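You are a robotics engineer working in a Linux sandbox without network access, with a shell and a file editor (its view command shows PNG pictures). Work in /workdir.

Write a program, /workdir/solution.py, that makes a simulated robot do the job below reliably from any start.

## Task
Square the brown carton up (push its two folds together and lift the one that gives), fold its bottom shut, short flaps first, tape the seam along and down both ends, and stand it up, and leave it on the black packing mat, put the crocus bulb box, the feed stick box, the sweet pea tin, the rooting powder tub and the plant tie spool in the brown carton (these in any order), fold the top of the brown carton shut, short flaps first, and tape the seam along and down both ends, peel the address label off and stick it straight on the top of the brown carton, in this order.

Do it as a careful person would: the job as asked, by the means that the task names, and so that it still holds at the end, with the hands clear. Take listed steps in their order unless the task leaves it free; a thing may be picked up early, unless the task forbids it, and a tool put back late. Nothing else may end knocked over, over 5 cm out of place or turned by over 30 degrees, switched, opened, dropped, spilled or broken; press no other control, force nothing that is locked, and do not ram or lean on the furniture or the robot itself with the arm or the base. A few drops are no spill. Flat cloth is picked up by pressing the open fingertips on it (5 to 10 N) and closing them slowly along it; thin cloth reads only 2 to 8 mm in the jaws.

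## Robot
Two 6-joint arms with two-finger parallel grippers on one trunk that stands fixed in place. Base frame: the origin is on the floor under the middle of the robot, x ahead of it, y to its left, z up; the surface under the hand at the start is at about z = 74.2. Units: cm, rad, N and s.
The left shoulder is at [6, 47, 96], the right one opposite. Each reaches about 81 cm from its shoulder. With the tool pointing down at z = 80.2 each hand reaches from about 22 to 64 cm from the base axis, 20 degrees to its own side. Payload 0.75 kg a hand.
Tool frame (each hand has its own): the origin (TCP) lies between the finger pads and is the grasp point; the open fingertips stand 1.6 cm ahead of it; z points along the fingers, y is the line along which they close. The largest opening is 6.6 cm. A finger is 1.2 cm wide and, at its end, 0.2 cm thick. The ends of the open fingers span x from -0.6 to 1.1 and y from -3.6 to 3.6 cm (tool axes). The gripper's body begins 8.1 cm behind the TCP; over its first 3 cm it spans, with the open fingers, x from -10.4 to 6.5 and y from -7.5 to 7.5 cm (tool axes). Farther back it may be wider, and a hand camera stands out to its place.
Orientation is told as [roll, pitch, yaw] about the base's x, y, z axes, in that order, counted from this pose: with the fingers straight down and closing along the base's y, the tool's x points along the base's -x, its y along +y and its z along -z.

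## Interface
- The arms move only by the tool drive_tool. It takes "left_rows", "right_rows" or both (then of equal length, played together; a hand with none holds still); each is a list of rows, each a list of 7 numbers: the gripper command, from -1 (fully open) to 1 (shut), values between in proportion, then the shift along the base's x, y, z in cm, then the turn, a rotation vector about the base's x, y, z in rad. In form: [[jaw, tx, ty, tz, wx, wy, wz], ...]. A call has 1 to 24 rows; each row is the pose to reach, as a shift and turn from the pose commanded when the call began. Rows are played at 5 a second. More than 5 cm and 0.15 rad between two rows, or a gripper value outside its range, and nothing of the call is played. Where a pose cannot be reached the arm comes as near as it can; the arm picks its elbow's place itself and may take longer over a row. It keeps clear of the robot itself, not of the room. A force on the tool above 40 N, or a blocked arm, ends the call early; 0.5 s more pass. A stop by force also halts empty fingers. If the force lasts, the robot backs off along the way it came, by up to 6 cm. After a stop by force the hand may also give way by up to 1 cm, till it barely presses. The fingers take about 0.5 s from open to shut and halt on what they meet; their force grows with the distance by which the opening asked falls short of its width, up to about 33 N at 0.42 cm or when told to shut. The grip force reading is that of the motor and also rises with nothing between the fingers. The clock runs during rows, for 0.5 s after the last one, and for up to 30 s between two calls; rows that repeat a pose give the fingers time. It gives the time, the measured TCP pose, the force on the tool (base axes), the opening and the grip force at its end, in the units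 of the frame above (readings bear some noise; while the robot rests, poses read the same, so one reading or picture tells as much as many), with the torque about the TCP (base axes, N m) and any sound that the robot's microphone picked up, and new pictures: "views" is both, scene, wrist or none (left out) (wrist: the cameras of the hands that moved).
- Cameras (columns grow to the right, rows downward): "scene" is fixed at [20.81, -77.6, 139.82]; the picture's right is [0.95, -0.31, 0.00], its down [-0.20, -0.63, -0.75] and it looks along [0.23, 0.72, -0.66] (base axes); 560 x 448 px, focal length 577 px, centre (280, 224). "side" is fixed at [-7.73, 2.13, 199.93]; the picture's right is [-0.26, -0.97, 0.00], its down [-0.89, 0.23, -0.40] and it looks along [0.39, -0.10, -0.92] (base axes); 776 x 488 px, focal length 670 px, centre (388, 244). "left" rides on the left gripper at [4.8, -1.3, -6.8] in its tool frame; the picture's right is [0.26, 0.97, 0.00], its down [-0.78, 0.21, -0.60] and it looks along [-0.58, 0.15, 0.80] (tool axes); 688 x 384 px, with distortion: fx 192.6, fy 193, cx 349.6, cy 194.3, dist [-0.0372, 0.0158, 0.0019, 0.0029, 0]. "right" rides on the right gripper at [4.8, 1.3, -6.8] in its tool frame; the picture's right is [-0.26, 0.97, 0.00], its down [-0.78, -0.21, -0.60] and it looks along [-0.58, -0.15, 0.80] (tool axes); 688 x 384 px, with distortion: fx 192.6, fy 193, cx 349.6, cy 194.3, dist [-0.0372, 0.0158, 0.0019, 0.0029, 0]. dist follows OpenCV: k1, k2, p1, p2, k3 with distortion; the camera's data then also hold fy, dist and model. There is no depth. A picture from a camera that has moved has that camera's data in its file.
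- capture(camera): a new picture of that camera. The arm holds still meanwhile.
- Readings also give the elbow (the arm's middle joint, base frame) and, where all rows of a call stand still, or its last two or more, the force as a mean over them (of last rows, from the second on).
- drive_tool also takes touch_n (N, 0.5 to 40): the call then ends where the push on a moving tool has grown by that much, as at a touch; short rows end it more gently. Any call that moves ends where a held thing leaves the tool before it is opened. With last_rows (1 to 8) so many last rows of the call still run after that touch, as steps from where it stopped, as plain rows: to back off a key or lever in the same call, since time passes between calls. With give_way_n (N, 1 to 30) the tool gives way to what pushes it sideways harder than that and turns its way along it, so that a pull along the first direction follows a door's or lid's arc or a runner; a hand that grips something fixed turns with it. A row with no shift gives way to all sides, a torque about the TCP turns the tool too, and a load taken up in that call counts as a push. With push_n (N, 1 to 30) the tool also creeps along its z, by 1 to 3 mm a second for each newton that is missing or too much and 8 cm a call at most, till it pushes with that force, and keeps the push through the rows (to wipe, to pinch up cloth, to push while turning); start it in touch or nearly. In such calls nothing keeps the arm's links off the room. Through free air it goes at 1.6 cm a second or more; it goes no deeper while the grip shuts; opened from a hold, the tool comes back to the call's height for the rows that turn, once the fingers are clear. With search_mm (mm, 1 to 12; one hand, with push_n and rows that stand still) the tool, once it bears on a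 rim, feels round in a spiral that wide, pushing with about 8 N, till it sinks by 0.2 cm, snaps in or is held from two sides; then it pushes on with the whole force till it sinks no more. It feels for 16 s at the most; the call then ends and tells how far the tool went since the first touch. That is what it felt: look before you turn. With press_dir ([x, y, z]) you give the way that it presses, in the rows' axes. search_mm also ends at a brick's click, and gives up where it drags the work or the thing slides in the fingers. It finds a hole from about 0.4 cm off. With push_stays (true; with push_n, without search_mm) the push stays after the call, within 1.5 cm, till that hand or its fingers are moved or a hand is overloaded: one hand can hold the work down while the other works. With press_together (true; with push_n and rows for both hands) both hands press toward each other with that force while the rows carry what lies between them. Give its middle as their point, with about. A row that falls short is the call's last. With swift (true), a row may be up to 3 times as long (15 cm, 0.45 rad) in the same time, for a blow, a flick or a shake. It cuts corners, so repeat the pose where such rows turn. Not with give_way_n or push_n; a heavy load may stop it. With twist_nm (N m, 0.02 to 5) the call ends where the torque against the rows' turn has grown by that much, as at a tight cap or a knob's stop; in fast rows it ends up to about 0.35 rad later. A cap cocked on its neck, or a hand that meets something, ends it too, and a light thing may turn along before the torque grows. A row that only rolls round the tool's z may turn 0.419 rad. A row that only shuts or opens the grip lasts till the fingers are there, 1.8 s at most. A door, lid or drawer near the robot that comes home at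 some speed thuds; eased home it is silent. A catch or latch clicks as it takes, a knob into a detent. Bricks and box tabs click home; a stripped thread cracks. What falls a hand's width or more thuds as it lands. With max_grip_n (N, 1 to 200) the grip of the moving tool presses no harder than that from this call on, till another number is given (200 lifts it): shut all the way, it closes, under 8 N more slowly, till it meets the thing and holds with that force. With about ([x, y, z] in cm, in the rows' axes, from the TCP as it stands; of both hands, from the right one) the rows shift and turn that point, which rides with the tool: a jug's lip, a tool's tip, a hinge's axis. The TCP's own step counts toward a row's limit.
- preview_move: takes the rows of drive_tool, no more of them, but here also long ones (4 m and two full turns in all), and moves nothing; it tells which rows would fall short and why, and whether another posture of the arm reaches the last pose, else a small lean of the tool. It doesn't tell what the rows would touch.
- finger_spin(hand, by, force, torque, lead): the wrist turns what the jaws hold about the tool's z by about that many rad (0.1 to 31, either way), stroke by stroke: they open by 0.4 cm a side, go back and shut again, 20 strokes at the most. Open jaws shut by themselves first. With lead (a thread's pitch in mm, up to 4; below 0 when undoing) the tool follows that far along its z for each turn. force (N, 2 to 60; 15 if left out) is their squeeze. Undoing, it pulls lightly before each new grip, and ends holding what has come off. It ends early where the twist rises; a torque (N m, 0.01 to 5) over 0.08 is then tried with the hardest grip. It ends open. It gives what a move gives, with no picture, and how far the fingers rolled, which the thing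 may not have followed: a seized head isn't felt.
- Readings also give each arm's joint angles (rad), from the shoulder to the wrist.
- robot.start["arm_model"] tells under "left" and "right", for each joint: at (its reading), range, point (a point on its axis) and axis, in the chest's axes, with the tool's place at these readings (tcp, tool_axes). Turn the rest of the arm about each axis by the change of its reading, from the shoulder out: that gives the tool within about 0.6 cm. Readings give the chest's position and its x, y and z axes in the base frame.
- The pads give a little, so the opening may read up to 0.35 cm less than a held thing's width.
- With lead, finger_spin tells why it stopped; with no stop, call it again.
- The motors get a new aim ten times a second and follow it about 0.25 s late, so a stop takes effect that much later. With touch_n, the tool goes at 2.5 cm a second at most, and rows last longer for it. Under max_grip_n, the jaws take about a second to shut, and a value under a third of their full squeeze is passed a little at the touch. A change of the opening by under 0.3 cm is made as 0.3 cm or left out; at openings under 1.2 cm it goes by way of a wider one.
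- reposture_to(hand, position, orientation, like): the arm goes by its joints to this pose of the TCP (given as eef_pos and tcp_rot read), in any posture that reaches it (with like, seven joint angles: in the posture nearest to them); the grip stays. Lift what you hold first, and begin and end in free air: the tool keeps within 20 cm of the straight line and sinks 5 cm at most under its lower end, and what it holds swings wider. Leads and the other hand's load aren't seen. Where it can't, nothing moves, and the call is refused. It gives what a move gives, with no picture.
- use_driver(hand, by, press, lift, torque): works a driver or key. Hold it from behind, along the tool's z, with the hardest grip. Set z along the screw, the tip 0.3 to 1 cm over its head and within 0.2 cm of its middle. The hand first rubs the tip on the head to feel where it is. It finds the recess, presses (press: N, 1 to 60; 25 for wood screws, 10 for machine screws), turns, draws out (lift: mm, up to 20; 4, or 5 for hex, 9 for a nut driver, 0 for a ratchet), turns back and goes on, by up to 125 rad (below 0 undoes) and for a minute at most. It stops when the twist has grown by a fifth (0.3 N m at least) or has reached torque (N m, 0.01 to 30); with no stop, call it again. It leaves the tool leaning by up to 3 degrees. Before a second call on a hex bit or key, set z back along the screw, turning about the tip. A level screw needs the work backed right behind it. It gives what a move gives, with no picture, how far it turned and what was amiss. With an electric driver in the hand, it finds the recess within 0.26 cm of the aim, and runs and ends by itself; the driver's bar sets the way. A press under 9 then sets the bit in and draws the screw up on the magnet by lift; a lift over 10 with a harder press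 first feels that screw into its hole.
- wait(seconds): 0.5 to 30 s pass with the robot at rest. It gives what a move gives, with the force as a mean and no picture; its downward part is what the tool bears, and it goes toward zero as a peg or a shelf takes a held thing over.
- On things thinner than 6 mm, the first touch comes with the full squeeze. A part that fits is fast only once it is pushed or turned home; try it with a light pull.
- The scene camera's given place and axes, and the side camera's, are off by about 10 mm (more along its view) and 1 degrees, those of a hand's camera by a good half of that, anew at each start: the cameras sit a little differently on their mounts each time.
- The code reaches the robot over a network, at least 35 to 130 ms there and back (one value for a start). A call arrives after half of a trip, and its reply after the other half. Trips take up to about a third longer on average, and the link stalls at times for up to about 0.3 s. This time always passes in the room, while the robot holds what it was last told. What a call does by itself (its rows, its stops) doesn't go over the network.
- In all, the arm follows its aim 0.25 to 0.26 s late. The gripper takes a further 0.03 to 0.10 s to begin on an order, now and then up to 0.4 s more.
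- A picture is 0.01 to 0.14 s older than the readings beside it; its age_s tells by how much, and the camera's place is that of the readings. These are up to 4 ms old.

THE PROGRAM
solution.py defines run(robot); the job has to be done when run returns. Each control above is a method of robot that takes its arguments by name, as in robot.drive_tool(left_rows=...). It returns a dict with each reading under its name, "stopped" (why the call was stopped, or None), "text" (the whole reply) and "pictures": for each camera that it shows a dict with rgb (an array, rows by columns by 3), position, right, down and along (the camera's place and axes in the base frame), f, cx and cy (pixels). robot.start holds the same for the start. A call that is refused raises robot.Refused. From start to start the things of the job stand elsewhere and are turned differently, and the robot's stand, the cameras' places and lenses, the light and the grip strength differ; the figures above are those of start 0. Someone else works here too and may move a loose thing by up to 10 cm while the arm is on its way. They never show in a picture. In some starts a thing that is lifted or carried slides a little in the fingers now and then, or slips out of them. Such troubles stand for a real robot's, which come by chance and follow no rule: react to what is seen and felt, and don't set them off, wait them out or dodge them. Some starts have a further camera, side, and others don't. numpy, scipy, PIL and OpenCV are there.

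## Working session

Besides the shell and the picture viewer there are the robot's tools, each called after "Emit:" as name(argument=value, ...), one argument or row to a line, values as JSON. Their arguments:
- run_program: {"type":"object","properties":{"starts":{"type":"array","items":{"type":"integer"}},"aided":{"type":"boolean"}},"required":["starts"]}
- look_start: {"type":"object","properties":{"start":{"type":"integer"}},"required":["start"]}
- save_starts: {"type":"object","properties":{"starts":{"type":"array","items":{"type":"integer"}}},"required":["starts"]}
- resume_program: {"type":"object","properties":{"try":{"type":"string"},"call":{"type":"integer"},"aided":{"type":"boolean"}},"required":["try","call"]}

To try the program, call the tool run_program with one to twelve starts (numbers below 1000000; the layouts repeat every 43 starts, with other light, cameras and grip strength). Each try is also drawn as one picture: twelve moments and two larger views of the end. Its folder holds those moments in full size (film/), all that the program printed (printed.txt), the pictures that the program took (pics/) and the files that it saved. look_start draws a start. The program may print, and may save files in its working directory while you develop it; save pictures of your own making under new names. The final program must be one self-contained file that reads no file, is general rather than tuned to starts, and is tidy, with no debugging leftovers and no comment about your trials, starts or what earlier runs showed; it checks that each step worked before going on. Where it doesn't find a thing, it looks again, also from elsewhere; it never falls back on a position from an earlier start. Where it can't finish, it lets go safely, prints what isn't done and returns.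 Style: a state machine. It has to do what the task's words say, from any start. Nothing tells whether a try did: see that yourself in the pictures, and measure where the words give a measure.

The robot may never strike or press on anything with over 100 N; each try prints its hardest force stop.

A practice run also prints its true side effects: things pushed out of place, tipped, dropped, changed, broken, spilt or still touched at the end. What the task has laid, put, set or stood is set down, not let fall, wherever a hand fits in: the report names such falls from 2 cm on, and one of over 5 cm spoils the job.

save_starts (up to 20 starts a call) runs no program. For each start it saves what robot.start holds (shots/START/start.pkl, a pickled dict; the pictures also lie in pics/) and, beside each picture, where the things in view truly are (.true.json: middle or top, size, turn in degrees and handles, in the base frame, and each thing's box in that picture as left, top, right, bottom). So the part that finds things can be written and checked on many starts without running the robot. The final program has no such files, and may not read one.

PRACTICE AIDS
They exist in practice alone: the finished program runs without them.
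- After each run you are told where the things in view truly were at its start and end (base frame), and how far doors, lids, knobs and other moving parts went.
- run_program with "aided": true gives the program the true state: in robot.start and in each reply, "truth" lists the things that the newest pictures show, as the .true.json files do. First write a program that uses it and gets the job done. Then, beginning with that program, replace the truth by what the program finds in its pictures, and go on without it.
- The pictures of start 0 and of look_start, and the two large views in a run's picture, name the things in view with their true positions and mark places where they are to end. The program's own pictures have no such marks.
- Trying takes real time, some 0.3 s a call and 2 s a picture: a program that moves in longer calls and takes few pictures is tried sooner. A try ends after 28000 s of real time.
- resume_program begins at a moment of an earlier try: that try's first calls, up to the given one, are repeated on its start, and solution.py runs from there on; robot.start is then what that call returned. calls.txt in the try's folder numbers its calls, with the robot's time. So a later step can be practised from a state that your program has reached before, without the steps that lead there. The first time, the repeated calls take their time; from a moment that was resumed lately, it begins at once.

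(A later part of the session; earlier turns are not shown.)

```bash
cd /workdir; sed -n 1,150p src/70_job.py
```

```text
# ---------------------------------------------------------------------------- the job

SURVEY = [(34, 16, 100, 0, 0, 0), (25, 11, 106, -15, -20, 55), (24, 15, 94, -35, 15, 55), (33, 38, 98, -35, 25, 50),
          (30, 30, 104, 0, -15, 0), (32, 35, 108, 20, -25, -60), (34, 17, 93, 35, 20, -55), (28, 42, 102, 0, 0, -25)]
PITCHES = (0, -10, -20, 10, -30, 20, -40, -50)         # of a hand that takes a thing; below 0 toward its camera
ROLLS = (0, 10, -10, 18, -18)           # of that hand; a low box yields to it
TRIES = 8
FOLD_HOLDS = (19, 0.9), (23, 1.1), (19, 0.7)           # on the flat carton: the left hand's lean, the right one's height
HOVER, NEAR, FLOOR_Z = 5.0, 18.0, 75.0
SPLAYED = -40.0                         # how the long top flaps rest while the carton is packed
SLOTS = {'feed stick box': (3.4, 0.2, 16), 'crocus bulb box': (-3.0, 0.55, -12), 'sweet pea tin': (3.7, 2.75, 10),
         'rooting powder tub': (-2.8, 4.2, -5), 'plant tie spool': (3.2, 4.8, 5)}     # across, above the floor, hand's roll
CLOSING_YAW = -45.0                     # of the seam, for which both hands reach all flaps
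ROLLER_END, GUN_MIDDLE = ROLLER + 2.1 * Z, vec(8.6, -0.6, -0.8)         # of the gun as it is taken, in tool axes
SKEW = 2.4                              # by which the squared carton stays off square
STROKES = (1.5, 0), (2.1, 2.7), (2.1, 5.4), (2.1, -2.7), (3, 0), (2.5, -5)      # more push, and a turn to lay the roller flat
BALANCED = 22.5                         # the tilt at which the gun stands on its roller by itself
LABEL_BALLS = np.array([[0, -1, 5, 4], [0, -3, 8, 4]])
GUN_BALLS = np.array([[*ROLLER, 3.2], [15, 1, 0, 3.5], [-4.9, 0, 0, 2.5], [-9, 0, 0, 2]]
                     + [[*vec(8.1, -2.3, 0) + 3.2 * azimuth(angle), 3.3] for angle in range(0, 360, 60)]) - [0, 0, 1.5, 0]


def gun_tool(yaw, tilt):
    """Tool axes that stand the gun on its roller over a seam at that yaw, the handle tilted to lead the way."""
    return frame(azimuth(yaw + 90), azimuth(yaw) * sin(tilt) - Z * cos(tilt))


def label_tool(yaw, dip=22.0):
    """Tool axes with the fingers one above the other, pointing along that yaw and a little down."""
    return leaning(-azimuth(yaw), 90 - dip, azimuth(yaw + 90))


def astride(thing, place, turn, pitch, roll=0.0):
    """A goal for the fingers on both sides of a thing that stands at place (x, y, yaw, z)."""
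    x, y, yaw, z = place
    tool = about(Z, yaw + turn) @ about(X, roll) @ about(Y, pitch) @ DOWN
    return Goal(vec(x, y, z + max(0.8, thing.size[2] - 2, 0.3 + FULL_WIDTH / 2 * abs(sin(roll)))), tool)


def survey_goal(arm, x, y, z, roll, pitch, yaw):
    """A pose of the left hand, or its mirror image for the right one."""
    s = -SIGN[arm.side]
    return Goal(vec(x, s * (y + 3) - 3, z), about(Z, s * yaw) @ about(X, s * roll) @ about(Y, pitch) @ DOWN, point=ZERO)


def furniture(mat):
    """What stands fixed round a mat that has its middle there."""
    return dict(table=Solid((60, 0, TABLE_Z - 10), (200, 300, 20.2)), stand=STAND, pole=Solid((-8, 0, 120), (10, 10, 90)),
                planter=Solids(Solid(mat + vec(18.5, 48, 25 + up + 25), (width, width, 50), round=True)
                               for up, width in ((0, 19), (5, 21.5), (10, 24))),
                leaflet=Solid(mat + vec(36.5, 19, 10.5), (10, 43, 31), about(Y, 30)))


class Job:
    """The state machine. Each state is a method that returns the name of the next one."""

    def __init__(self, link):
        self.robot = Robot(link)
        self.eyes = Eyes(self.robot)
        self.left, self.right = self.robot.arms
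        self.mat, self.gun, self.label, self.carton = packing_mat(), TapeGun(), address_label(), flat_carton()
        self.goods = goods()            # those that are still to be packed
        self.in_hand = None             # (arm, thing, the goal at which it was taken)
        self.gun_home = None            # where the gun lay when it was first taken
        self.seat = np.eye(3)           # how the gun is turned in the fingers
        self.spare_strips = 3           # to lay over a strip whose end is short
        self.label_is_off = False
        self.attempt = 0

    # ------------------------------------------------------------------------ looking

    def note(self, thing):
        self.robot.room[thing.name] = thing.solid()

    def viewpoint(self, arm, target, turn=0.0, distance=35.0):
        """A goal from which the hand's camera sees the target from that arm's side."""
        sight = -unit(azimuth(-SIGN[arm.side] * (105 + turn)) + Z)
        return Goal(target - distance * sight, frame(sight, -X) @ about(Y, 15), point=self.eyes.mounts[arm.side][0])

    def look_at(self, target, turn=0.0, arms=None):
        """Take pictures with the fixed cameras, and with those of the hands from the first viewpoint that is free."""
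        robot, goals = self.robot, {}
        for arm, more in product(arms or robot.arms, (0, 25, 50, -25, 70)):
            goal = self.viewpoint(arm, target, turn + more)
            if arm not in goals and robot.clearance(arm, goal) > 1:
                goals[arm] = goal
        check(goals, 'there is no place to look from')
        robot.travel(goals)
        return self.eyes.look(*(arm.side for arm in goals), *self.eyes.fixed)

    def search(self, thing, views):
        """Look for a thing all over the bench."""
        x, y = self.mat.pose[:2]
        taken = [self.robot.room[name] for name in ('carton', 'tape gun', 'feeder') if name != thing.name]
        return thing.find(views, (22, x + 24, y - 42, y + 60), taken)

    def see(self, thing, views):
        """Look for a thing where it was, then round there, then anywhere."""
        seen = thing.track(views) or thing.track(views, spread=3) or self.search(thing, views)
        self.note(thing)
        return seen

    def locate(self, thing, arms=None):
        """Look at a thing, again and from elsewhere till it is seen. Gives the views that show it."""
        for turn in (0, 25, -20, 10):
            before = thing.centre
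            views = self.look_at(at_height(before, max(82, thing.base + thing.size[2] - 4)), turn, arms)
            if self.see(thing, views) and norm(thing.centre - before) < 5:
                return views
        raise Failed('the %s is not to be seen' % thing.name)

    def park(self, *arms):
        self.robot.travel({arm: survey_goal(arm, *SURVEY[-1]) for arm in arms})

    # ------------------------------------------------------------------------ states

    def survey(self):
        """Look round, work out the true geometry of arms and cameras, and find all things."""
        robot, views = self.robot, []
        robot.room = dict(bench=Solid((60, 0, TABLE_Z), (200, 300, 20)), planter=Solid((60, 36, 124), (30, 46, 52)),
                          back=Solid((80, 0, 85), (46, 90, 40)), pole=Solid((-8, 0, 120), (10, 10, 90)))
        for arm in robot.arms:
            robot.reposture(arm, arm.p + Z, DOWN, 1)
        for pose in SURVEY:
            robot.travel({arm: survey_goal(arm, *pose) for arm in robot.arms})
            views += self.eyes.look(*SIGN)
        views += self.eyes.look(*self.eyes.fixed)
        if min(map(self.eyes.calibrate(views).get, SIGN)) < 200:
            raise Failed('the cameras do not agree')
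        views = views[:4] + views[8:10] + views[12:14] + views[16:]
        if not (self.carton.find(views, (22, 62, -45, 20))
                and self.mat.track(views, (*self.carton.pose[:2], 0), 5, rounds=20)):
            raise Failed('the carton is not to be seen on its mat')
        x, y = self.mat.pose[:2]
        if not (self.gun.find(views, (22, 72, y - 42, y - 10)) and self.label.find(views, (x + 12, x + 34, y - 26, y - 4))):
            raise Failed('the tape gun or the label is not to be seen')
        robot.room = furniture(vec(x, y, TABLE_Z))
        axes = self.label.axes
        robot.room['feeder'] = Solids(Solid(self.label.centre + back * axes[:, 0], (11.8, width, 8), axes)
                                      for back, width in ((0, 8), (3.8, 13)))
        self.note(self.carton)
        self.note(self.gun)
        for thing in self.goods:
            if not self.search(thing, views):
                raise Failed('the %s is not to be seen' % thing.name)
            self.note(thing)
        ahead = max(37.5, x - 3.5)
        self.spot = vec(ahead, max(np.clip(-10, y - 8, y + 8), ahead - 51.5), 0)        # on the mat, in reach of both hands
        self.stage = vec(max(27.5, x - 11.5), self.spot[1] + 23, TABLE_Z)
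        return 'make_room'
```

```bash
cd /workdir; sed -n 290,520p src/70_job.py
```

```text
        self.note(carton)
        return 'fold_short_flaps'

    def slide_carton(self, end):
        """Take the carton between both hands and slide it to a pose (x, y, yaw)."""
        robot, carton = self.robot, self.carton
        start = carton.pose[:3]

        def on_wall(arm, share, force=0.0, out=0.0, up=0.0):
            x, y, yaw = start + (end - start) * [share ** 2, share ** 2, share * (2 - share)]
            along, side = azimuth(yaw), azimuth(yaw - 90 * SIGN[arm.side])
            lean = np.interp(yaw, (CLOSING_YAW, 15), (34, 18))
            return (vec(x, y, carton.rim - 2.5 + up) + (8.4 + out) * side - 4 * along,
                    leaning(unit(side - along), lean, side) if arm is self.left else leaning(side, 26, side), -force * side)

        robot.travel({arm: Goal(*on_wall(arm, 0, 0, 3, 4)[:2], 0 if arm is self.left else FULL_WIDTH) for arm in robot.arms})
        steps = ([(0, 0, 2.5, 1), (0, 0, 0.7), (0, 2)] + [(share, 10) for share in np.linspace(0, 1, 14)]
                 + [(1, 2), (1, 0, 1), (1, 0, 3, 1), (1, 0, 5, 6)])
        robot.move_both(lambda arm: [on_wall(arm, *step) for step in steps], touching=True, step=9)
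        carton.pose[:3] = end
        self.note(carton)
        self.locate(carton)
        check(norm((carton.pose[:3] - end) * [0.8, 1, 0.2]) < 3.5, 'the carton did not slide along')

    def straighten(self):
        """Look at the carton, and bring it back in line with its spot if it has been shoved aside or askew."""
        carton, across = self.carton, azimuth(CLOSING_YAW + 90)
        self.locate(carton)
        in_line = vec(*(carton.at() + across * ((self.spot - carton.at()) @ across))[:2], CLOSING_YAW)
        if norm((carton.pose[:3] - in_line) * [1, 1, 0.33]) > 3.2:
            self.slide_carton(in_line)

    def fold_short_flaps(self):
        carton = self.carton
        self.straighten()
        for which in (0, 1):
            if carton.flaps[which] < 90:
                self.fold_short_flap(which)
                carton.flaps[which] = 45
                self.locate(carton)
                check(carton.flaps_seen[which] > 22, 'a short flap still stands')
                carton.flaps[which] = 90
        return 'seal'

    def fold_short_flap(self, which):
        """Press on the flap's edge with the sloping back of a finger, then pinch it against its wall."""
        robot, right, carton = self.robot, self.right, self.carton
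        way, angle = (1, -1)[which], carton.flaps[which]
        out, hinge = way * azimuth(carton.pose[2] - carton.pose[3]), carton.at(11.15 * way)
        upright = frame(-Z, np.cross(out, Z) * way)

        def tool(lean):
            return about(np.cross(out, Z), lean) @ upright

        def on_edge(angle, force=0.0, up=0.0):
            edge = hinge + FLAP * (Z * cos(angle) - out * sin(angle))
            return edge + 2.5 * (out * cos(24) - Z * sin(24)) + up * Z, tool(42), -force * (Z + 0.2 * out)

        robot.travel({right: Goal(*on_edge(angle - 5, 0, 3)[:2], FULL_WIDTH, TIP - 3.5 * Y * np.sign(upright[:, 1] @ out))})
        robot.move(right, on_edge(angle, 0, 1))
        robot.move(right, on_edge(angle), on_edge(angle + 2, 3.5),
                   *[on_edge(step, np.interp(step, (20, 40), (7, 4.2))) for step in np.arange(angle + 12, 62, 8)],
                   *[(hinge - 5.4 * out + up * Z, tool(lean), -4.9 * Z) for up, lean in ((1.5, 29), (0.7, 10), (0.1, 0))],
                   (hinge - 4.2 * out - 3 * Z, about(np.cross(Z, upright[:, 0]), 10) @ upright), step=1, touching=True)
        robot.set_opening(right, 1.7)
        dbg('pinched')
        robot.wait(5)
        robot.set_opening(right, 5.5)
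        robot.shift(right, 12 * Z)

    def seal(self):
        """Fold the long flaps down, hold them, and tape the seam."""
        carton = self.carton
        if self.attempt or carton.flaps[2] == 90:
            carton.flaps[2:] = 20
            self.straighten()
            carton.flaps[2:] = np.clip(carton.flaps_seen[2:] - 15, SPLAYED, 20)
        self.fold_long_flaps()
        carton.flaps[2] = 70
        self.locate(carton, [self.right])
        check(self.attempt or carton.flaps_seen[2] > 62, 'a long flap seems to have sprung up')
        carton.flaps[2] = 90
        self.note(carton)
        self.take_gun()
        self.tape_seam()
        return 'put_gun_away'

    def put_gun_away(self):
        if self.in_hand:
            self.draw_back(self.left)
            if not self.put_gun_back():
                self.take_gun()
                self.put_gun_back()
            self.bend_right_wrist(1)
        return 'check_tape'

    def check_tape(self):
        """See that the tape goes well down both end walls."""
        carton = self.carton
        views = self.locate(carton)
        print('#reach', [np.round(list(carton.tape_reach(views, end)), 1) for end in (1, -1)])
        if self.spare_strips and any(max(carton.tape_reach(views, end), default=5) < 2.8 for end in (1, -1)):
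            self.spare_strips -= 1
            return 'seal'
        return 'turn_over' if carton.rim == UPTURNED_RIM else 'slide_over'

    def fold_long_flaps(self):
        """Push the flaps down in turn, the other hand steadying the carton; then the left one holds both."""
        robot, left, right, carton = self.robot, self.left, self.right, self.carton
        e, n = carton.e, carton.n
        tools = {left: leaning(0.64 * n - 0.77 * e, 50, -0.77 * n - 0.64 * e) @ about(Z, -20), right: leaning(-n, 24, -n)}
        first = {left: carton.flaps[2], right: carton.flaps[3]}

        def on_flap(arm, angle, force=0.0, up=0.0, back=0.0, lever=5.8):
            out, late = -SIGN[arm.side] * n, np.clip((angle - 40) / 45, 0, 1)
            along, lever = (3.7, lever - 0.2 * late) if arm is right else (0.5 - 0.8 * late, lever - 0.7 * late)
            place = (carton.at(along, 0, 0.35 + up) + (7.7 + back) * out
                     + lever * (Z * cos(angle) - out * sin(angle)) + 0.5 * (out * cos(angle) + Z * sin(angle)))
            return place, tools[arm], -force * (out * cos(angle - 20 + 20 * late) + Z * sin(angle - 20 + 20 * late))

        def pushing(arm):
            forces = (2, 6, 7, 12) if arm is right else (2, 8, 9, 12)
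            return [(angle, np.interp(angle, (first[arm], max(first[arm], 0) + 15, 60, 90), forces))
                    for angle in np.linspace(first[arm], 90, 16)]

        def steadying(force=0.0, back=0.0):
            return on_flap(left, first[left], 0, 0, back, 2)[0] + e, tools[left], -force * n

        robot.travel({arm: Goal(*on_flap(arm, first[arm] - 10, 0, 3, 3)[:2], opening)
                      for arm, opening in ((right, FULL_WIDTH), (left, 0))})
        robot.move_both(lambda arm: [steadying(0, 2) if arm is left else on_flap(right, first[right], 0, 0, 2)])
        robot.move_both(lambda arm: [steadying(force * np.interp(angle, (30, 85), (0.7, 0.15))) if arm is left else
                                     on_flap(right, angle, force) for angle, force in [(first[right], 0)] + pushing(right)],
                        touching=True)
        dbg('right down')
        carton.pose[:2] += n[:2] * np.clip((left.at - left.wanted) @ n, -2.5, 2.5)
        robot.move(left, steadying(0, 1), on_flap(left, first[left], 0, 0, 1),
                   *[on_flap(left, *step) for step in pushing(left)], touching=True)
        dbg('down')
        easing = (88, 8), (86, 4), (80, 0), (70, 0, 0.5), (60, 0, 1, 1), (50, 0, 2, 2)
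        robot.move(left, *[on_flap(left, *step) for step in easing])
        robot.move(left, (carton.at(-5, 2, 7), leaning(-e, 48, -Z)), opening=FULL_WIDTH)
        robot.move(left, (carton.at(-5, 1, 3), None, -2 * Z), (carton.at(-5, 0, 0.55), None, -16 * Z), step=1, touching=True)
        robot.move(right, (None, None, ZERO), (right.wanted + 5 * Z - 3 * n,))
        dbg('held')
        carton.flaps[:] = 90
        self.note(carton)

    def turn_over(self):
        """Take the carton by two opposite corners, roll it over in the air and stand it on its taped bottom."""
        robot, carton = self.robot, self.carton
        self.locate(carton)
        start, end = carton.at(0, 0, -6.7), at_height(self.spot, MAT_Z + 7)
        top = vec(min(start[0], end[0], 38) - 1, (start[1] + end[1]) / 2, 94.5)
        over = about(carton.e - carton.n, 180) @ carton.axes
        landed = about(Z, CLOSING_YAW - carton.pose[2]) @ over

        def at_corner(arm, middle, axes, pitch, force=10.0, out=0.0):
            e, n, up = axes.T
            corner, inward = SIGN[arm.side] * (HALF_LENGTH * e - HALF_WIDTH * n), SIGN[arm.side] * unit(n - e)
            return (middle + corner + inward * (3.3 - out - 0.6 * abs(sin(pitch))),
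                    frame(inward * cos(pitch) - up * sin(pitch), up), -force * unit(corner))

        def hold(steps, **options):
            robot.move_both(lambda arm: [at_corner(arm, *step) for step in steps], touching=True, step=9, **options)

        robot.travel({arm: Goal(*at_corner(arm, start, carton.axes, 30, 0, 6)[:2]) for arm in robot.arms})
        robot.settle(*robot.arms)
        hold([(start, carton.axes, 30, 0, out) for out in (4, 2, 1.2, 0.6, 0.2)]
             + [(start, carton.axes, 30, force) for force in (2, 5, 8, 10, 10)])
        hold([(start + (top - start) * [t * t, t * t, t], carton.axes, 30 - 20 * t) for t in np.linspace(0, 1, 9)]
             + [(top, about(carton.e - carton.n, angle) @ carton.axes, 10 * cos(angle)) for angle in range(5, 181, 5)])
        dbg('rolled %.2f' % norm(self.left.at - self.right.at))
        hold([(end + (top - end) * [t * t, t * t, t], between((end, landed), (top, over), t)[1], 28 * t - 38)
              for t in np.linspace(1, 0.04, 13)] + [(end - down * Z, landed, -38) for down in (0, 0.4, 0.8, 0.8)])
        dbg('landed %.2f' % norm(self.left.at - self.right.at))
        easing = (5, 0, -0.4), (0, 0, 0), (0, 1, 0), (0, 3, 0), (0, 5, 1), (0, 7, 4), (0, 8, 8), (0, 8, 12)
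        hold([(end + up * Z, landed, -38, force, out) for force, out, up in easing])
        self.carton = Carton(UPRIGHT_RIM, (*end[:2], CLOSING_YAW + 90, 0, 0, 0, 0, 0))
        self.note(self.carton)
        return 'open_top'

    def open_top(self):
        """Bend the long top flaps outward, to make way for the hand."""
        robot, carton = self.robot, self.carton
        self.locate(carton)

        def in_flap(arm, angle, force=0.0, up=0.0):
            out = -SIGN[arm.side] * carton.n
            face = out * cos(angle) - Z * sin(angle)
            return (carton.at(0, 0, up) + 7.5 * out + 5.5 * (out * sin(angle) + Z * cos(angle)) - 0.6 * face,
                    leaning(out, 40, out), force * face)

        robot.travel({arm: Goal(*in_flap(arm, -25, 0, 6)[:2], 0) for arm in robot.arms})
        robot.settle(*robot.arms)
        robot.move_both(lambda arm: [in_flap(arm, -25), in_flap(arm, -10, 1)]
                        + [in_flap(arm, angle, 2) for angle in np.linspace(0, 75, 9)], touching=True, step=1.5)
        dbg('splayed')
        robot.wait(2)
        robot.move_both(lambda arm: [in_flap(arm, 55, 0, 1), in_flap(arm, 20, 0, 3), in_flap(arm, 20, 0, 9)], step=2)
        carton.flaps[2:] = SPLAYED
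        self.note(carton)
        self.locate(carton)
        check(carton.flaps_seen[2:].mean() < -15, 'the long top flaps are still in the way')
        return 'swing_round'

    def swing_round(self):
        """Take the carton by an end wall and turn it on the mat to where it is packed and shut."""
        robot, right, carton = self.robot, self.right, self.carton
        start, end = carton.pose[:3], vec(*self.spot[:2], CLOSING_YAW + 180)

        def on_wall(share, up):
            x, y, yaw = start + (end - start) * share
            return vec(x, y, carton.rim + up) - 11.2 * azimuth(yaw), leaning(-azimuth(yaw + 90), 12, azimuth(yaw + 90))

        robot.travel({self.left: survey_goal(self.left, *SURVEY[-1]), right: Goal(*on_wall(0, 10), 5)})
        robot.move(right, on_wall(0, -0.3))
        robot.settle(right)
        robot.set_opening(right, 0, rows=2)
        dbg('wall')
        check(0.1 < right.width < 0.8, 'the end wall is not in the hand')
        robot.move(right, *[on_wall(share, -0.2) for share in np.linspace(0, 1, 13)], step=2, touching=True)
        robot.set_opening(right, 4.3)
        robot.shift(right, 11 * Z)
        carton.pose = vec(*end[:2], CLOSING_YAW, *carton.pose[[3, 5, 4, 7, 6]])
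        self.note(carton)
        self.locate(carton)
        return 'pack'

    # ------------------------------------------------------------------------ the goods
```

```bash
cd /workdir; sed -n 698,1033p src/70_job.py
```

```text
    # ------------------------------------------------------------------------ taping

    def rolling_up(self):
        """Stops for the roller's lower end while the gun, which is too heavy to lift flat, rolls upright on it."""
        lying, upright = frame(-Z, self.gun.axes[:, 0]), gun_tool(CLOSING_YAW, BALANCED) @ about(X, 5)
        shares = np.linspace(self.handle_roll() / 87, 1, 16)
        tools = [between((ZERO, lying), (ZERO, upright), share)[1] for share in shares]
        aside = np.clip(35 + self.gun.pose[1] - self.carton.pose[1], 0, 6) * np.clip(4 * (shares - shares[0]), 0, 1)
        pressed = 0.7 * np.clip(np.arange(15, -1, -1) / 4, 0, 1)
        return [(at_height(self.gun.pose, TABLE_Z + 0.1 + 1.2 * norm(tool[:2, 2]) - down) - way * Y, tool)
                for tool, way, down in zip(tools, aside, pressed)]

    def handle_roll(self):
        """By how much the hand must roll at the gun's handle for the forearm to stay within its range."""
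        def spare(roll):
            return min(0.05, margin(self.right.true.inverse(*self.at_handle(roll=roll), bend=-1)))
        return max((10.5, 12, 14, 16, 18), key=spare)

    def at_handle(self, up=0.0, ahead=0.0, roll=None):
        axes, roll = self.gun.axes, (roll or self.handle_roll()) + 0.3 * up
        return at_height(self.gun.pose, 76.1 + up) + axes @ vec(ahead - 18.6, 3.36, 0), axes @ about(X, roll) @ frame(-Z, X)

    def bend_right_wrist(self, bend):
        """Swing the wrist over to its other bend, at a place with free air all round."""
        tools = {1: DOWN, -1: about(X, 20) @ frame(-Z, X)}
        for place in (vec(36, -48, 95), vec(34, -54, 98), vec(38, -52, 101)):
            if self.right.bend != bend:
                self.robot.travel({self.right: Goal(place, tools[-bend], self.right.opening, ZERO)})
                with suppress(Failed):
                    self.robot.reposture(self.right, place, tools[bend], bend)
        check(self.right.bend == bend, 'the right wrist does not swing over')

    def hover_over_gun(self):
        for up in (17, 21, 15, 19):
            before = self.gun.pose
            self.robot.travel({self.right: Goal(*self.at_handle(up, 4), FULL_WIDTH, ZERO)})
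            views = self.eyes.look('right')
            seen = self.gun.track(views) or self.see(self.gun, views + self.eyes.look('scene'))
            self.note(self.gun)
            if seen and norm((self.gun.pose - before) * [1, 1, 0.2]) < 3:
                return
        raise Failed('the tape gun is not to be seen')

    def regrip(self):
        """Loosen the fingers on the gun, which stands balanced on its roller, and wriggle them deeper onto its handle."""
        robot, right = self.robot, self.right
        robot.set_opening(right, 2.8)
        right.point, right.load = vec(ROLLER[0], 0, -0.8), (0.001, ZERO)
        tool = gun_tool(CLOSING_YAW, BALANCED)
        low = max(0, (right.at - right.wanted) @ tool[:, 0] + 0.2)
        robot.move(right, *[(right.wanted + tool @ vec(along - low, 0, deeper), tool) for along, deeper in
                            ((-0.6, 0.4), (0.6, 1), (-0.6, 1.4), (0.6, 1.3), (0, 1.2))], step=0.7, touching=True)
        robot.set_opening(right, 0, rows=2)
        right.point = ROLLER_END

    def take_gun(self):
        robot, right = self.robot, self.right
        self.bend_right_wrist(-1)
        self.hover_over_gun()
        robot.move(right, self.at_handle(6), opening=4.3)
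        robot.move(right, self.at_handle(), step=1.2)
        robot.settle(right)
        robot.set_opening(right, 0, rows=2)
        dbg('gun')
        self.in_hand = right, self.gun, None
        self.gun_home = self.gun.pose if self.gun_home is None else self.gun_home
        check(1.6 < right.width < 3.3, 'the tape gun is not in the hand')
        del robot.room[self.gun.name]
        right.point, right.load = ROLLER_END, (0.003, ZERO)
        robot.move(right, *self.rolling_up(), touching=True)
        if right.width > 2.6 or norm(right.at - right.wanted) > 2.5:
            self.lay_gun_down()
            raise Failed('the tape gun has twisted in the fingers')
        self.regrip()
        right.load, right.carried = (0.005, GUN_MIDDLE), GUN_BALLS
        robot.shift(right, 4.7 * Z)
        dbg('up')
        check(1.5 < right.width < 2.4, 'the tape gun has slid in the hand')
        self.seat_gun(0, -2, 0)

    def seat_gun(self, along, ahead, swivel):
        """Allow for how the gun sits in the fingers."""
        self.seat = about(Y, swivel)
        self.right.point = vec(along, 0, ahead) + self.seat @ ROLLER

    def lay_gun_down(self):
        """Roll the gun from its roller down onto its side, and let go."""
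        robot, right = self.robot, self.right
        right.load = (0.003, ZERO)
        robot.move(right, *self.rolling_up()[::-1], touching=True)
        right.empty_hand()
        right.point = ZERO
        robot.move(right, self.at_handle(), step=1, touching=True)
        robot.set_opening(right, 4.3, rows=2)
        self.in_hand = None
        self.note(self.gun)
        robot.move(right, self.at_handle(7))

    def put_gun_back(self):
        """True if the gun then lies where it was found."""
        robot, right, gun = self.robot, self.right, self.gun
        gun.pose = self.gun_home
        (place, tool), home = self.rolling_up()[-1], gun.centre
        robot.travel({right: Goal(place + 6.7 * Z, tool, 0, ROLLER_END)})
        robot.move(right, (place + 1.2 * Z,), step=1.5)
        self.lay_gun_down()
        self.hover_over_gun()
        return norm(gun.centre - home) < 3.8 and abs(wrap(gun.pose[2] - self.gun_home[2])) < 22

    def on_seam(self, s, up, tilt, down=0.0):
        """A stop for the roller's axle, at a place along the seam and above the carton's rim."""
        skew = (SKEW if self.carton.rim == UPTURNED_RIM else -SKEW) * (abs(s) > 12.3)
        return self.carton.at(s, 0, up), gun_tool(self.carton.pose[2] - skew, tilt) @ self.seat.T, -down * Z

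    def roll(self, *stops):
        """Lead the roller through the stops. Gives how often tape was heard to come off the roll."""
        before = self.robot.sounds.count('rip')
        self.robot.move(self.right, *stops, step=1, touching=True)
        gun_dbg(self.carton)
        return self.robot.sounds.count('rip') - before

    def feel_end(self, end, up, tilt):
        """Creep up to an end wall till the roller is held back. Gives where along the seam it first touched."""
        robot, right, lags = self.robot, self.right, []
        start = 14.7 - end / 2
        robot.move(right, *[self.on_seam(end * s, up, tilt) for s in (start + 0.8, start)], step=0.5, touching=True)
        for s in np.arange(start - 0.3, 10, -0.3):
            robot.move(right, self.on_seam(end * s, up, tilt), touching=True)
            lags.append(end * (right.at - right.wanted) @ self.carton.e)
            if lags[-1] > np.median(lags) + 0.45:
                print('#lags', s, np.round(np.array(lags) * 10).astype(int))
                return s + lags[-1] - np.median(lags)
        raise Failed('the roller finds no end wall')

    def tape_end(self, end, first, last):
        """Roll along an end wall from one (height, tilt) to another, gently, for the push twists the gun in the fingers."""
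        carton = self.carton
        carton.pose[:2] += end * (self.feel_end(end, *first) - 12.4) * carton.e[:2]

        def on_wall(force, share=0.0, turn=0.0):
            place, tool, _ = self.on_seam(end * 12.4, *(first + (last - first) * share))
            return place, about(Z, turn) @ tool, -end * force * carton.e

        def stroke(force, turn):
            print('#stroke', end, force, turn)
            return self.roll(*[on_wall(force + 0.6 * share, share, turn) for share in np.linspace(0, 1, 6)])

        force = 3.0
        if end > 0:
            self.roll(self.on_seam(13.1, *first), on_wall(0))
            for force in np.arange(2.8, 7, 0.6):
                self.roll(on_wall(force), on_wall(force))
                if 'rip' in self.robot.sounds:
                    break
            check('rip' in self.robot.sounds, 'the tape does not catch')
        check(any(stroke(force + more, turn) for more, turn in STROKES), 'the tape does not stick to an end wall')
        self.roll(on_wall(0, 1))

    def tape_seam(self):
        """Lay the tape up one end wall, along the seam and down the other wall, and tear it off over the blade."""
        robot, left, right, carton = self.robot, self.left, self.right, self.carton

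        def roll(*stops):
            return self.roll(*[self.on_seam(*stop) for stop in stops])

        def goal(*stop):
            return Goal(*self.on_seam(*stop)[:2], 0, right.point)

        def steepest(s, up, tilts):
            return max(tilts, key=lambda tilt: min(0.4, robot.clearance(right, goal(s, up, tilt), ['carton'])))

        hold, side = carton.at(1, 4, 0.55), azimuth(carton.pose[2] + 122)
        robot.travel({right: goal(16, 4, -10)})
        along, ahead, swivel = self.gun.seat(self.eyes.look('left'), right)
        check(abs(swivel) < 4.5, 'the tape gun sits askew in the hand')
        self.seat_gun(along, ahead, swivel)
        first = steepest(15, -4.2, range(-50, -5, 5))
        robot.travel({right: goal(15, -4, first)})
        robot.settle(right)
        robot.sounds = ''
        self.tape_end(1, vec(-3.1, first), vec(0.8, first))
        roll((14.1, 0.8, first), (14.1, 3.5, -15), (11, 3.5, -10))
        _, ahead, swivel = self.gun.seat(self.eyes.look('left'), right)
        self.seat_gun(along, ahead, swivel)
        roll((9.5, 3.3, -10), (9.4, 2.3, -10), (9.4, 1.8, -10, 8), (9.4, 1.8, -10, 8))
        rips = roll((3, 1.8, -5, 8))
        check(norm(right.at - right.wanted) < 1.5, 'the roller does not get round the corner')
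        robot.move(left, (None, None, ZERO), (left.wanted + 3 * Z - carton.e,))
        robot.travel({left: Goal(hold + 7 * side + 2.5 * Z, leaning(side, 58, -Z), 0)})
        rips += roll((-3.5, 1.8, 10, 8), (-9, 1.7, 25, 8))
        robot.move(left, (hold + 1.5 * Z,))
        robot.move(left, (hold, None, -16 * Z), touching=True)
        corner, last = (steepest(-14, up, range(70, 57, -2)) for up in (-0.9, -4.6))
        dbg('tilt %d %d %d' % (first, corner, last))
        rips += roll((-12.3, 1.4, 30, 6), (-13.6, 1, 36, 5), (-14.4, 0.2, 50), (-14.8, -0.5, corner))
        check(rips > 3, 'the tape does not stick along the seam')
        self.seat_gun(along, ahead + 0.25, swivel + 2)   # the pull of the tape turns the gun in the fingers
        self.tape_end(-1, vec(-0.6, corner), vec(-4.3, last))
        roll((-19, -4.5, 45), (-22, 5, 23))
        check(robot.sounds.count('snap') == 1, 'the tape is not cut in one piece')

    # ------------------------------------------------------------------------ the label

    def slide_over(self):
        """Slide the carton to the left of the mat, out of the way to the label."""
        self.locate(self.carton)
        x, y = self.mat.pose[:2]
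        self.slide_carton(vec(np.clip(40, x - 1, x + 1.5), y + 11, 15))
        return 'put_label_on'

    def put_label_on(self):
        carton, label = self.carton, self.label
        if not self.label_is_off:
            self.peel_label()
        self.robot.travel({self.right: Goal(carton.at(-1.5, 0, 12), label_tool(carton.pose[2]), 0)}, speed=0.5)
        pose, quality = label.refine(self.eyes.look('scene'), label.pose, 0.3)
        print('#label', pose, quality)
        self.label_is_off = quality < 1 or norm((pose - label.pose)[:2]) > 1.5
        check(self.label_is_off, 'the label is still on its feeder')
        self.lay_label()
        return 'press_label'

    def peel_label(self):
        """Pinch the label's free end and peel it off its feeder."""
        robot, left, right, label = self.robot, self.left, self.right, self.label
        right.empty_hand()
        self.locate(label, [right])
        self.bend_right_wrist(-1)
        ahead = label.axes[:, 0]
        pinch = at_height(label.centre - 3.6 * ahead, label.base + label.size[2] - 0.15)
        tool = max((label_tool(label.pose[2], dip) for dip in (22, 28, 34)),
                   key=lambda tool: min(0.8, robot.clearance(right, Goal(pinch - 2 * ahead, tool, 3), ['feeder', 'label'])))
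        robot.travel({right: Goal(pinch - 5 * ahead + Z, tool, 3), left: self.on_label(3, 8, 8, 0)})
        robot.move(right, (pinch - 2.5 * ahead,), step=1.5)
        robot.settle(right)
        robot.move(right, (pinch,), step=0.7, touching=True)
        robot.set_opening(right, 0, rows=2)
        good_dbg('pinched', right, label, 'right')
        robot.move(right, *[(pinch - back * ahead + up * Z,) for back, up in ((6, 6), (10, 9), (10, 14))], step=0.8)
        good_dbg('peeled', right, label, 'right', 'scene')
        right.carried, self.label_is_off = LABEL_BALLS, True

    def lay_label(self):
        """Lay the label along the seam, pin it with the left hand and let go."""
        robot, left, right, carton, label = self.robot, self.left, self.right, self.carton, self.label
        robot.move(right, (carton.at(-1.5, 0, 8.4),), step=1.5)
        robot.settle(right)
        good_dbg('over', right, label, 'right', 'left')
        robot.rows_per_call = 8
        robot.move(right, *[(carton.at(s, 0, up),) for s, up in ((-1.5, 5.4), (-2.6, 3.4), (-3.4, 1.6))], step=0.7)
        good_dbg('laid', right, label, 'left')
        robot.move(left, self.on_label(3, 0, 2.5)[:2])
        robot.move(left, (carton.at(3, 0, 0.5),), (None, None, -8 * Z), step=1, touching=True)
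        robot.set_opening(right, 1.3, rows=2)
        right.empty_hand()
        label.pose, label.base = carton.pose[:3].copy(), carton.rim + 0.4 - label.size[2]
        for place, step in ((-8.4, 0, 1.6), 0.6), ((-9, 0, 8), 3), ((-9, -6, 15), 3):
            with suppress(Failed):
                robot.move(right, (carton.at(*place),), step=step, touching=True)
        good_dbg('out', right, label, 'left')

    def on_label(self, s, n, up, opening=3.2):
        carton = self.carton
        return Goal(carton.at(s, n, up), leaning(carton.n, 42, -carton.n), opening)

    def press_label(self):
        """Dab the label down all over with the left fingertips."""
        robot, left, carton, label = self.robot, self.left, self.carton, self.label
        robot.move(left, (None, None, ZERO), (left.wanted + 2 * Z,))
        robot.move(left, self.on_label(3, 0, 3)[:2], opening=3.2)
        before = label.centre
        for along, across in product((3.2, -3.2), (0, 2.7, -2.7)):
            place = at_height(before, carton.rim + 0.5) + label.axes @ vec(along, across, 0)
            robot.move(left, (place + 2 * Z,), (place,), (None, None, -8 * Z), step=1.5, touching=True)
            robot.move(left, (None, None, ZERO), (place + 2.5 * Z,), step=1.5)
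            good_dbg('dab', left, label)
        self.locate(label, [left])
        check(norm(label.centre - before) < 1.3, 'the label is not pressed down all over')
        check(abs(wrap(label.pose[2] - carton.pose[2], 180)) < 8, 'the label is not straight')
        return 'done'

    # ------------------------------------------------------------------------ troubles

    def draw_back(self, arm):
        """Bring a hand out of touch, the way it came and up."""
        with suppress(Failed):
            self.robot.move(arm, (None, None, ZERO), touching=True)
        if arm.width > 0.2 and not (self.in_hand and self.in_hand[0] is arm):
            self.robot.set_opening(arm, max(arm.width, 4))
        for length, way in product((12, 7, 3), (2 * Z - arm.tool[:, 2], Z, -arm.tool[:, 2])):
            end = Goal(arm.wanted + unit(way) * np.clip(97 - arm.wanted[2], 0.1, length), arm.goal[1], arm.width, arm.point)
            if self.robot.clearance(arm, end, set(self.robot.room) - {'planter'}) > 1:
                with suppress(Failed):
                    return self.robot.move(arm, end[:2], step=1.5)

    def free_hands(self):
        """Draw the hands back, and put what one of them holds back where it was."""
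        for arm in self.right, self.left:
            self.draw_back(arm)
        if self.in_hand:
            arm, thing, taken = self.in_hand
            if thing is self.gun and arm.width > 1:
                self.put_gun_back()
            elif arm.width > 1:
                self.set_down(*taken, width=arm.width)
            self.in_hand = None
            arm.empty_hand()
            self.note(thing)
        if not self.label_is_off:
            self.bend_right_wrist(1)
            self.park(self.left, self.right)
            for arm in self.robot.arms:
                self.robot.reposture(arm, arm.p + Z, arm.tool, 1)

    def step(self, state):
        """Run a state and give the next one. After a trouble, free the hands and try again."""
        for self.attempt in range(TRIES):
            try:
                return getattr(self, state)()
            except Failed as trouble:
                print('%s: %s' % (state, trouble))
            for _ in range(2):
                with suppress(Failed):
                    self.free_hands()
                    break
        raise Failed('it did not work in %d tries' % TRIES)


def run(robot):
    job, state = Job(robot), 'survey'
    try:
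        while state != 'done':
            state = job.step(state)
    except (Failed, robot.Refused) as trouble:
        print('Not done: %s and all after it (%s).' % (state.replace('_', ' '), trouble))
```

```bash
cd /workdir; cat src/60_things.py; cat runs/210_start148/log.txt | cut -c1-220 | tail -30; cat runs/209_start148/printed.txt
```

```text
# ---------------------------------------------------------------------------- the things

CARD = dict(card=1, tape=1, yellow=0)
ROLLER = vec(18.6, 3.36, 0)             # of the tape gun, from where its handle is held, in tool axes


class Thing:
    """A thing made of parts (palette, faces in its own axes), and the pose (x, y, yaw) it was last seen at."""

    slack = (8,)                        # degrees of doubt in its angles for each cm in its place

    def __init__(self, name, size, parts, period=180.0, middle=(0, 0), least=0.4):
        self.name, self.size, self.period, self.middle, self.least = name, vec(*size), period, vec(*middle, 0), least
        self.palettes, self.faces = zip(*parts)
        self.pose, self.base, self.least_area = None, TABLE_Z, 0.4 * size[0] * size[1]
        if not period:
            self.slack = (0,)

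    @property
    def axes(self):
        return about(Z, self.pose[2])

    @property
    def place(self):
        return vec(*self.pose[:3], self.base)

    @property
    def flat(self):
        return self.size[2] < 2

    @property
    def centre(self):
        return vec(*self.pose[:2], self.base + self.size[2] / 2) + self.axes @ self.middle

    def shapes(self, poses):
        return [posed(faces + self.base * Z, poses) for faces in self.faces]

    def solid(self):
        return Solid(self.centre, self.size, self.axes, round=not self.period)

    def refine(self, views, guess, spread, judge=min, **options):
        """The pose near the guess that fits best, and how well: above 1 if it is the thing.

        `judge` picks the part that counts; on the carton that is the last, which has the thing's own colour.
        """
        pose, contrasts, areas = fit(views, self.palettes, self.shapes, guess, spread * vec(1, 1, *self.slack), **options)
        marks = contrasts / self.least
        return pose, min(marks[-1] if self.base > MAT_Z else judge(marks), areas.max() / self.least_area)

    def track(self, views, guess=None, spread=1.0, **options):
        """Look for the thing near a guess, by default where it was; True if it is seen there."""
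        pose, quality = self.refine(views, self.pose if guess is None else guess, spread, **options)
        if quality > 1:
            self.take(pose)
        return quality > 1

    def take(self, pose):
        self.pose = pose

    def find(self, views, box, taken=()):
        """Look for the thing anywhere in the box (x0, x1, y0, y1), except on the taken solids."""
        if self.faces[0] is None:
            guesses = [self.pose + np.pad(way, (0, len(self.pose) - 2)) for way in product((-7, 0, 7), repeat=2)]
            best = max((self.refine(views, guess, 2, rounds=8) for guess in guesses), key=lambda result: result[1])
            return self.track(views, best[0])
        heights = [self.base + faces[..., 2].max() for faces in self.faces]
        best = (None, 0.0)
        for place in likely_places(views, self.palettes, heights, min(self.size[:2]), box, taken, 3):
            for yaw in np.arange(0, self.period or 1, 60):
                trial = self.refine(views, (*(place - about(Z, yaw)[:2] @ self.middle), yaw), 2, rounds=8)
                best = max(best, trial, key=lambda result: result[1])
            if best[1] > 1.3:
                break
        return best[1] > 0.5 and self.track(views, (*best[0][:2], wrap(best[0][2], self.period or 1)), 0.6)


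def printed_box(name, colour, size):
    faces = block((-size[0] / 2, size[0] / 2), (-size[1] / 2, size[1] / 2), (0, size[2]))
    return Thing(name, size, [({colour: 1, 'pale': 1, 'dark': 0}, faces), ({colour: 1}, faces)], least=0.18)


def goods():
    """What goes into the carton, in the order of packing."""
    return [printed_box('feed stick box', 'yellow', (10, 4.5, 2.4)),
            printed_box('crocus bulb box', 'purple', (9, 5.5, 4)),
            printed_box('sweet pea tin', 'blue', (7.5, 5, 2.2)),
            Thing('rooting powder tub', (4.4, 4.4, 4), [(dict(red=1), drum(2.2, (3.2, 4)))], period=0),
            Thing('plant tie spool', (4.5, 4.5, 4), [(dict(card=1), drum(2.25, (3.7, 4))),
                                                     (dict(twine=1), drum(2.0, (0.3, 3.7)))], period=0, least=(0.25, 0.08))]


class TapeGun(Thing):
    """The gun as it lies on its side. Its origin is the roller and its handle points along -x."""

    HUB = vec(-10.3, 6.35, 0)

    def __init__(self):
        red = np.concatenate([block((-29.2, -16.3), (2.55, 4.55), (1.5, 4.45)), drum(3.6, (5.3, 5.5), 12) + self.HUB])
        super().__init__('tape gun', (31, 5.6, 5.6), [(dict(red=1), red)], period=360, middle=(-14, 2), least=0.5)
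        self.least_area = 35

    def solid(self):
        hub = vec(*self.pose[:2], self.centre[2]) + self.axes @ self.HUB
        return Solids([super().solid(), Solid(hub, (11.2, 11.2, 5.6), round=True)])

    @staticmethod
    def seat(views, arm):
        """How the gun sits in the arm's fingers: how far it has slid along the tool's x and z, and swivelled about its y."""
        handle = block((-10.6, 2.3), (-1, 1), (-1.2, 1.7))
        tape = np.concatenate([drum(5.6, (-2.15, 2.65), 12) + vec(8.3, -3, 0), drum(1.5, (-2.15, 2.65)) + ROLLER])

        def shapes(poses):
            axes = arm.tool @ Rotation.from_rotvec(poses[:, 3:], degrees=True).as_matrix()
            return [np.einsum('cij,fkj->cfki', axes, faces) + (arm.p + poses[:, :3] @ arm.tool.T)[:, None, None]
                    for faces in (handle, tape)]

        pose, contrasts, _ = fit(views, [dict(red=1, dark=0), dict(tape=1, card=-0.5, dark=0)], shapes,
                                 (0, 0, -2, 0, 1, 0), (0.3, 0.2, 0.8, 1.5, 3, 1.5), on_bench=False, rounds=20)
        check(contrasts.min() > 0.15, 'the tape gun is not to be seen in the hand')
        return min(0, pose[0] - 0.15), pose[2], pose[4]


def packing_mat():
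    mat = Thing('mat', (30, 44, 0.2), [(dict(dark=1, card=0.3), block((-15, 15), (-22, 22), (0, 0.2))[5:])], least=0.2)
    mat.slack = (0.5,)
    return mat


def address_label():
    faces = block((-5.7, 5.7), (-3.8, 3.8), (0, 7.5))[5:]
    return Thing('label', (11.4, 7.6, 7.5), [(dict(pale=1, dark=-0.6), faces)])


def flat_carton():
    """Its x runs from the bottom flaps to the top flaps; its two folds lie at the ends of y."""
    faces = np.concatenate([block((-12.55, 12.55), (-18.2, 18.2), (0.2, 1.1)), block((-5, 5), (-18.6, 18.6), (0.2, 1.1))])
    return Thing('carton', (25, 37, 1.3), [(CARD, faces)], least=0.5)


class Tube(Thing):
    """The carton on its front wall. Its pose is that wall's, and the angle at which the end walls rise."""

    slack = (3, 6)

    def __init__(self, pose):
        super().__init__('carton', (25, 30, 16), [(CARD, None)], least=0.55)
        self.pose = pose

    def shapes(self, poses):
        rise = 15.35 * (np.outer(sin(poses[:, 3]), Z) - np.outer(cos(poses[:, 3]), Y))
        ring = np.stack([0 * rise + 11.2 * Y, 0 * rise - 11.2 * Y, rise - 11.2 * Y, rise + 11.2 * Y], 1) + (MAT_Z + 0.2) * Z
        ahead = np.roll(ring, 1, 1)
        return [posed(np.stack([ring - 12.55 * X, ring + 12.55 * X, ahead + 12.55 * X, ahead - 12.55 * X], 2), poses)]

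    @property
    def back_wall(self):
        return vec(*self.pose[:2], MAT_Z + 0.2) + self.axes @ (15.35 * vec(0, -cos(self.pose[3]), sin(self.pose[3])))

    def solid(self):
        middle = at_height((self.back_wall[:2] + self.pose[:2]) / 2, 82)
        return Solid(middle, (25, 23 + 15 * abs(cos(self.pose[3])), 16), self.axes)


HALF_LENGTH, HALF_WIDTH, FLAP = 11.35, 7.85, 7.5
UPRIGHT_RIM, UPTURNED_RIM = 84.6, 91.8


class Carton(Thing):
    """The carton as it stands. Its pose also has its skew and how far its four upper flaps lean in.

    Its own axes are e along the seam, n across it, and z; the flaps are those at +e, -e, +n and -n.
    """

    def __init__(self, rim, pose):
        super().__init__('carton', (2 * HALF_LENGTH, 2 * HALF_WIDTH, rim - TABLE_Z), [(CARD, None)], least=0.5)
        self.rim, self.pose, self.flaps_seen = rim, vec(*pose), None

    def take(self, pose):
        """Outlines tell the flaps' angles only roughly, so these are kept apart."""
        self.pose[:4], self.flaps_seen = pose[:4], pose[4:]

    @property
    def e(self):
        return azimuth(self.pose[2])

    @property
    def n(self):
        return azimuth(self.pose[2] + 90)

    @property
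    def flaps(self):
        return self.pose[4:]

    @property
    def slack(self):
        return (3, 3, *np.where(self.flaps == 90, 0, 10))

    def at(self, s=0.0, n=0.0, up=0.0):
        """A point told from the middle of the rim."""
        return vec(*self.pose[:2], self.rim + up) + s * self.e + n * self.n

    def shapes(self, poses):
        body = block((-HALF_LENGTH, HALF_LENGTH), (-HALF_WIDTH, HALF_WIDTH), (MAT_Z + 0.1, self.rim))
        faces = list(np.repeat(body[:4 if self.rim == UPTURNED_RIM else 5, None], len(poses), 1))
        for angle, out, far, half, up in zip(poses[:, 4:].T, (X, -X, Y, -Y), (11.25, 11.25, 7.75, 7.75),
                                             (7.15, 7.15, 10.65, 10.65), (0, 0, 0.35, 0.35)):
            ends = out * far + (self.rim + up) * Z + np.outer([1, -1, -1, 1], np.cross(Z, out)) * half
            rise = np.outer(cos(angle), Z) - np.outer(sin(angle), out)
            faces.append(ends + rise[:, None] * vec(0, 0, FLAP, FLAP)[:, None])
        faces = np.stack(faces, 1)
        faces[..., 0] += faces[..., 1] * sin(poses[:, 3, None, None])
        return [posed(faces, poses)]

    def tape_reach(self, views, end):
        """How far the tape, which is warmer in colour than the card, goes down an end wall, by each view that shows it."""
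        top, across = self.at(end * HALF_LENGTH), azimuth(self.pose[2] + 90 - self.pose[3])
        points = np.array([top + aside * across - down * Z for aside in (0, -5.5, 5.5) for down in np.arange(1.2, 5.1, 0.2)])
        for view in views:
            colours, seen = view.sample(view.rgb + 5.0, points)
            if seen.all() and end * unit(view.place - top) @ self.e > 0.25:
                warmth = np.log(colours[:, 0] / colours[:, 2]).reshape(3, -1)
                yield 1.1 + 0.2 * np.cumprod(warmth[0] > np.median(warmth[1:]) + 0.25).sum()

    def solid(self):
        flaps = [Solid(face.mean(0), (norm(face[1] - face[0]), 1.5, FLAP), frame(face[2] - face[1], face[1] - face[0]))
                 for face in self.shapes(self.pose[None])[0][0, -4:]]
        return Solids([super().solid()] + flaps)

#512 see carton [ 38.  -13.9 -48.7  -2.8  90.   46.7 -39.2 -38.7] q1.6 moved 0.2 carton off [ 0.2 -0.2 -0.3]_[ 32.1 -19.2  79.4] y131 t90 btf-39 bw92 ftf-35 ltf94 lw87 rbf89 rtf92 rw87
== #512 t880 r572 seal
#fold from [ 38.  -13.9 -48.7  -2.8  90.   90.  -40.  -40. ]
#fold to [ 37.4 -14.4 -48.7  -2.8  90.   90.   90.   90. ]
#524 see carton [ 37.3 -14.4 -48.4  -2.8  90.   90.    1.7  90. ] q1.8 moved 0.1 carton off [ 0.2 -0.2 -0.6]_[ 31.5 -19.7  79.4] y131 t90 bbf90 btf0 bw92 ftf90 lbf89 ltf94 rbf89 rtf92 rw87
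seal: a long flap seems to have sprung up
#538 see carton [ 37.3 -14.4 -48.8  -3.2  90.   90.    1.4  57.6] q1.7 moved 0.1 carton off [ 0.2 -0.2 -0.2]_[ 31.5 -19.7  79.4] y131 t90 btf0 bw92 ftf53 ltf94 lw87 rtf92 rw87
#fold from [ 37.3 -14.4 -48.8  -3.2  90.   90.  -13.6  20. ]
  #541 MOVED brown carton by [-1.1 -1.5 -0.2  1.   0. ] in seal>fold_long_flaps>fold_long_flaps
#fold to [ 36.4 -15.2 -48.8  -3.2  90.   90.   90.   90. ]
#550 see carton [ 36.4 -15.3 -50.8  -2.8  90.   90.   52.4  90. ] q1.8 moved 0.1 carton off [ 0.2 -0.1 -0.2]_[ 30.5 -20.3  79.4] y129 t90 btf90 bw92 ftf90 lbf89 ltf94 lw87 rtf92 rw87
#554 see tape gun [ 57.  -56.2   1.7] q1.7 moved 0.1 None
#lags 12.099999999999994 [0 0 0 1 2 5 7]
  #578 heard rip
#stroke 1 4.3 0
  #579 heard rip
  #583 heard rip
  #584 heard rrip
  #587 heard rrrip
  #590 heard rip
#lags 13.399999999999995 [-3 -4 -4 -3 -2  1]
#stroke -1 4.5 0
  #598 heard rrip
  #600 heard snap
== #601 t1046 r694 put_gun_away
#613 see tape gun [ 57.  -55.9   2.6] q1.6 moved 0.8 None
== #615 t1076 r710 check_tape
#620 see carton [ 36.5 -15.3 -50.9  -2.9  90.   90.   90.   90. ] q1.7 moved 1.2 carton off [ 0.1 -0.2 -0.1]_[ 30.5 -20.3  79.4] y129 t90 btf90 bw92 ftf90 ltf94 lw87 rtf92 rw87
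#reach [array([], dtype=float64), array([5.1])]
end #620 t1080 real 714
seal: a long flap seems to have sprung up
seal: the tape does not catch
seal: the tape does not catch
seal: an arm was stopped (stopped in row 19 (left hand): the force on the tool passed its limit at 50 N (the readings are from after the stop) (hand on the other arm); the commanded pose is now the measured one)
seal: an arm was stopped (stopped in row 19 (left hand): the force on the tool passed its limit at 49 N (the readings are from after the stop) (hand on the other arm); the commanded pose is now the measured one)
seal: an arm was stopped (stopped in row 19 (left hand): the force on the tool passed its limit at 48 N (the readings are from after the stop) (hand on the other arm); the commanded pose is now the measured one)
seal: an arm was stopped (stopped in row 19 (left hand): the force on the tool passed its limit at 46 N (the readings are from after the stop) (hand on the other arm); the commanded pose is now the measured one)
seal: an arm was stopped (stopped in row 19 (left hand): the force on the tool passed its limit at 45 N (the readings are from after the stop) (hand on the other arm); the commanded pose is now the measured one)
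Not done: seal and all after it (it did not work in 8 tries).
```

```bash
cd /workdir; cat mk; cat tmp/two.py; ls tools tmp | head -80; sed -n 1,200p tools/dev*.py | head -150
```

```text
#!/usr/bin/env python3
# mk [-r RUN[,RUN] STATE[:k]|CALL] [NAME=value ...] [files...]
import sys,pickle,os,py_compile,glob
os.chdir('/workdir'); a=sys.argv[1:]; res={}
if a and a[0]=='-r':
    for run in sorted(r for p in a[1].split(',') for r in glob.glob('runs/%s*'%p)):
        if not os.path.exists(run+'/states.pkl'): continue
        S=pickle.load(open(run+'/states.pkl','rb')); name,_,k=a[2].partition(':')
        hits=[n for n,v in S.items() if v[0]==name or str(n)==name]
        for n in (hits if k=='*' else hits[int(k or 0):int(k or 0)+1]): res[S[n][1]]=S[n][2]; print(run[5:],n,end='; ')
    a=a[3:]
opt=dict(COUNT=999,STOP=None,FIRST=None,SIDE=False,QUIET=False,DUMP=False,ARMS='lr',FLAPS='')
for x in a:
    if '=' in x: k,v=x.split('=',1); opt[k]=int(v) if v.isdigit() else v
src=''.join(open(f).read() for f in sorted(glob.glob('src/*.py'))+[x for x in a if '=' not in x])
src+='\n'+''.join('%s=%r\n'%kv for kv in opt.items())+'RESUME=%r\n'%res+open('dev2/wrap.py').read()
open('solution.py','w').write(src); py_compile.compile('solution.py',doraise=True)


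_step=Job.step
def step(self,state):
    global TRIES
    TRIES=3 if state=='seal' else 8
    return _step(self,state)
Job.step=step
_fl=Job.fold_long_flaps
def fold_long_flaps(self):
    print('#fold from',self.carton.pose); _fl(self); print('#fold to',self.carton.pose)
Job.fold_long_flaps=fold_long_flaps
tmp:
70_before_regrip.py
70_before_seat.py
a.png
a.py
a.txt
a44.png
a48.png
a54.png
b.png
b.txt
c.py
c1.png
d.py
d1.txt
d2.txt
dry.txt
e.py
f1.py
f2.py
fix.py
fm_left.png
fm_right.png
g.py
g1.py
g2.py
g3.py
g4.py
g5.py
guns.py
ih.pkl
ih.py
ih1.py
ih2.py
ih3.py
ih4.py
ih5.py
ih_data.py
ihv.py
inj.py
k1.py
lay.py
log.pkl
look.py
m1.png
m2.png
o1
ortho.py
q.py
r1.txt
r2.txt
seatld.py
states.pkl
t.py
t1.py
t2.py
tr.py
two.py
v.png
views.pkl
x.py
x1.py
x10.py
x11.py
x2.py
x3.py
x5.py
x6.py
x7.py
x8.py
x9.py
xd.py

tools:
base.py
common.py
dq.py
dry.py
dry2.py
dry3.pysed: can't read tools/dev*.py: No such file or directory
```

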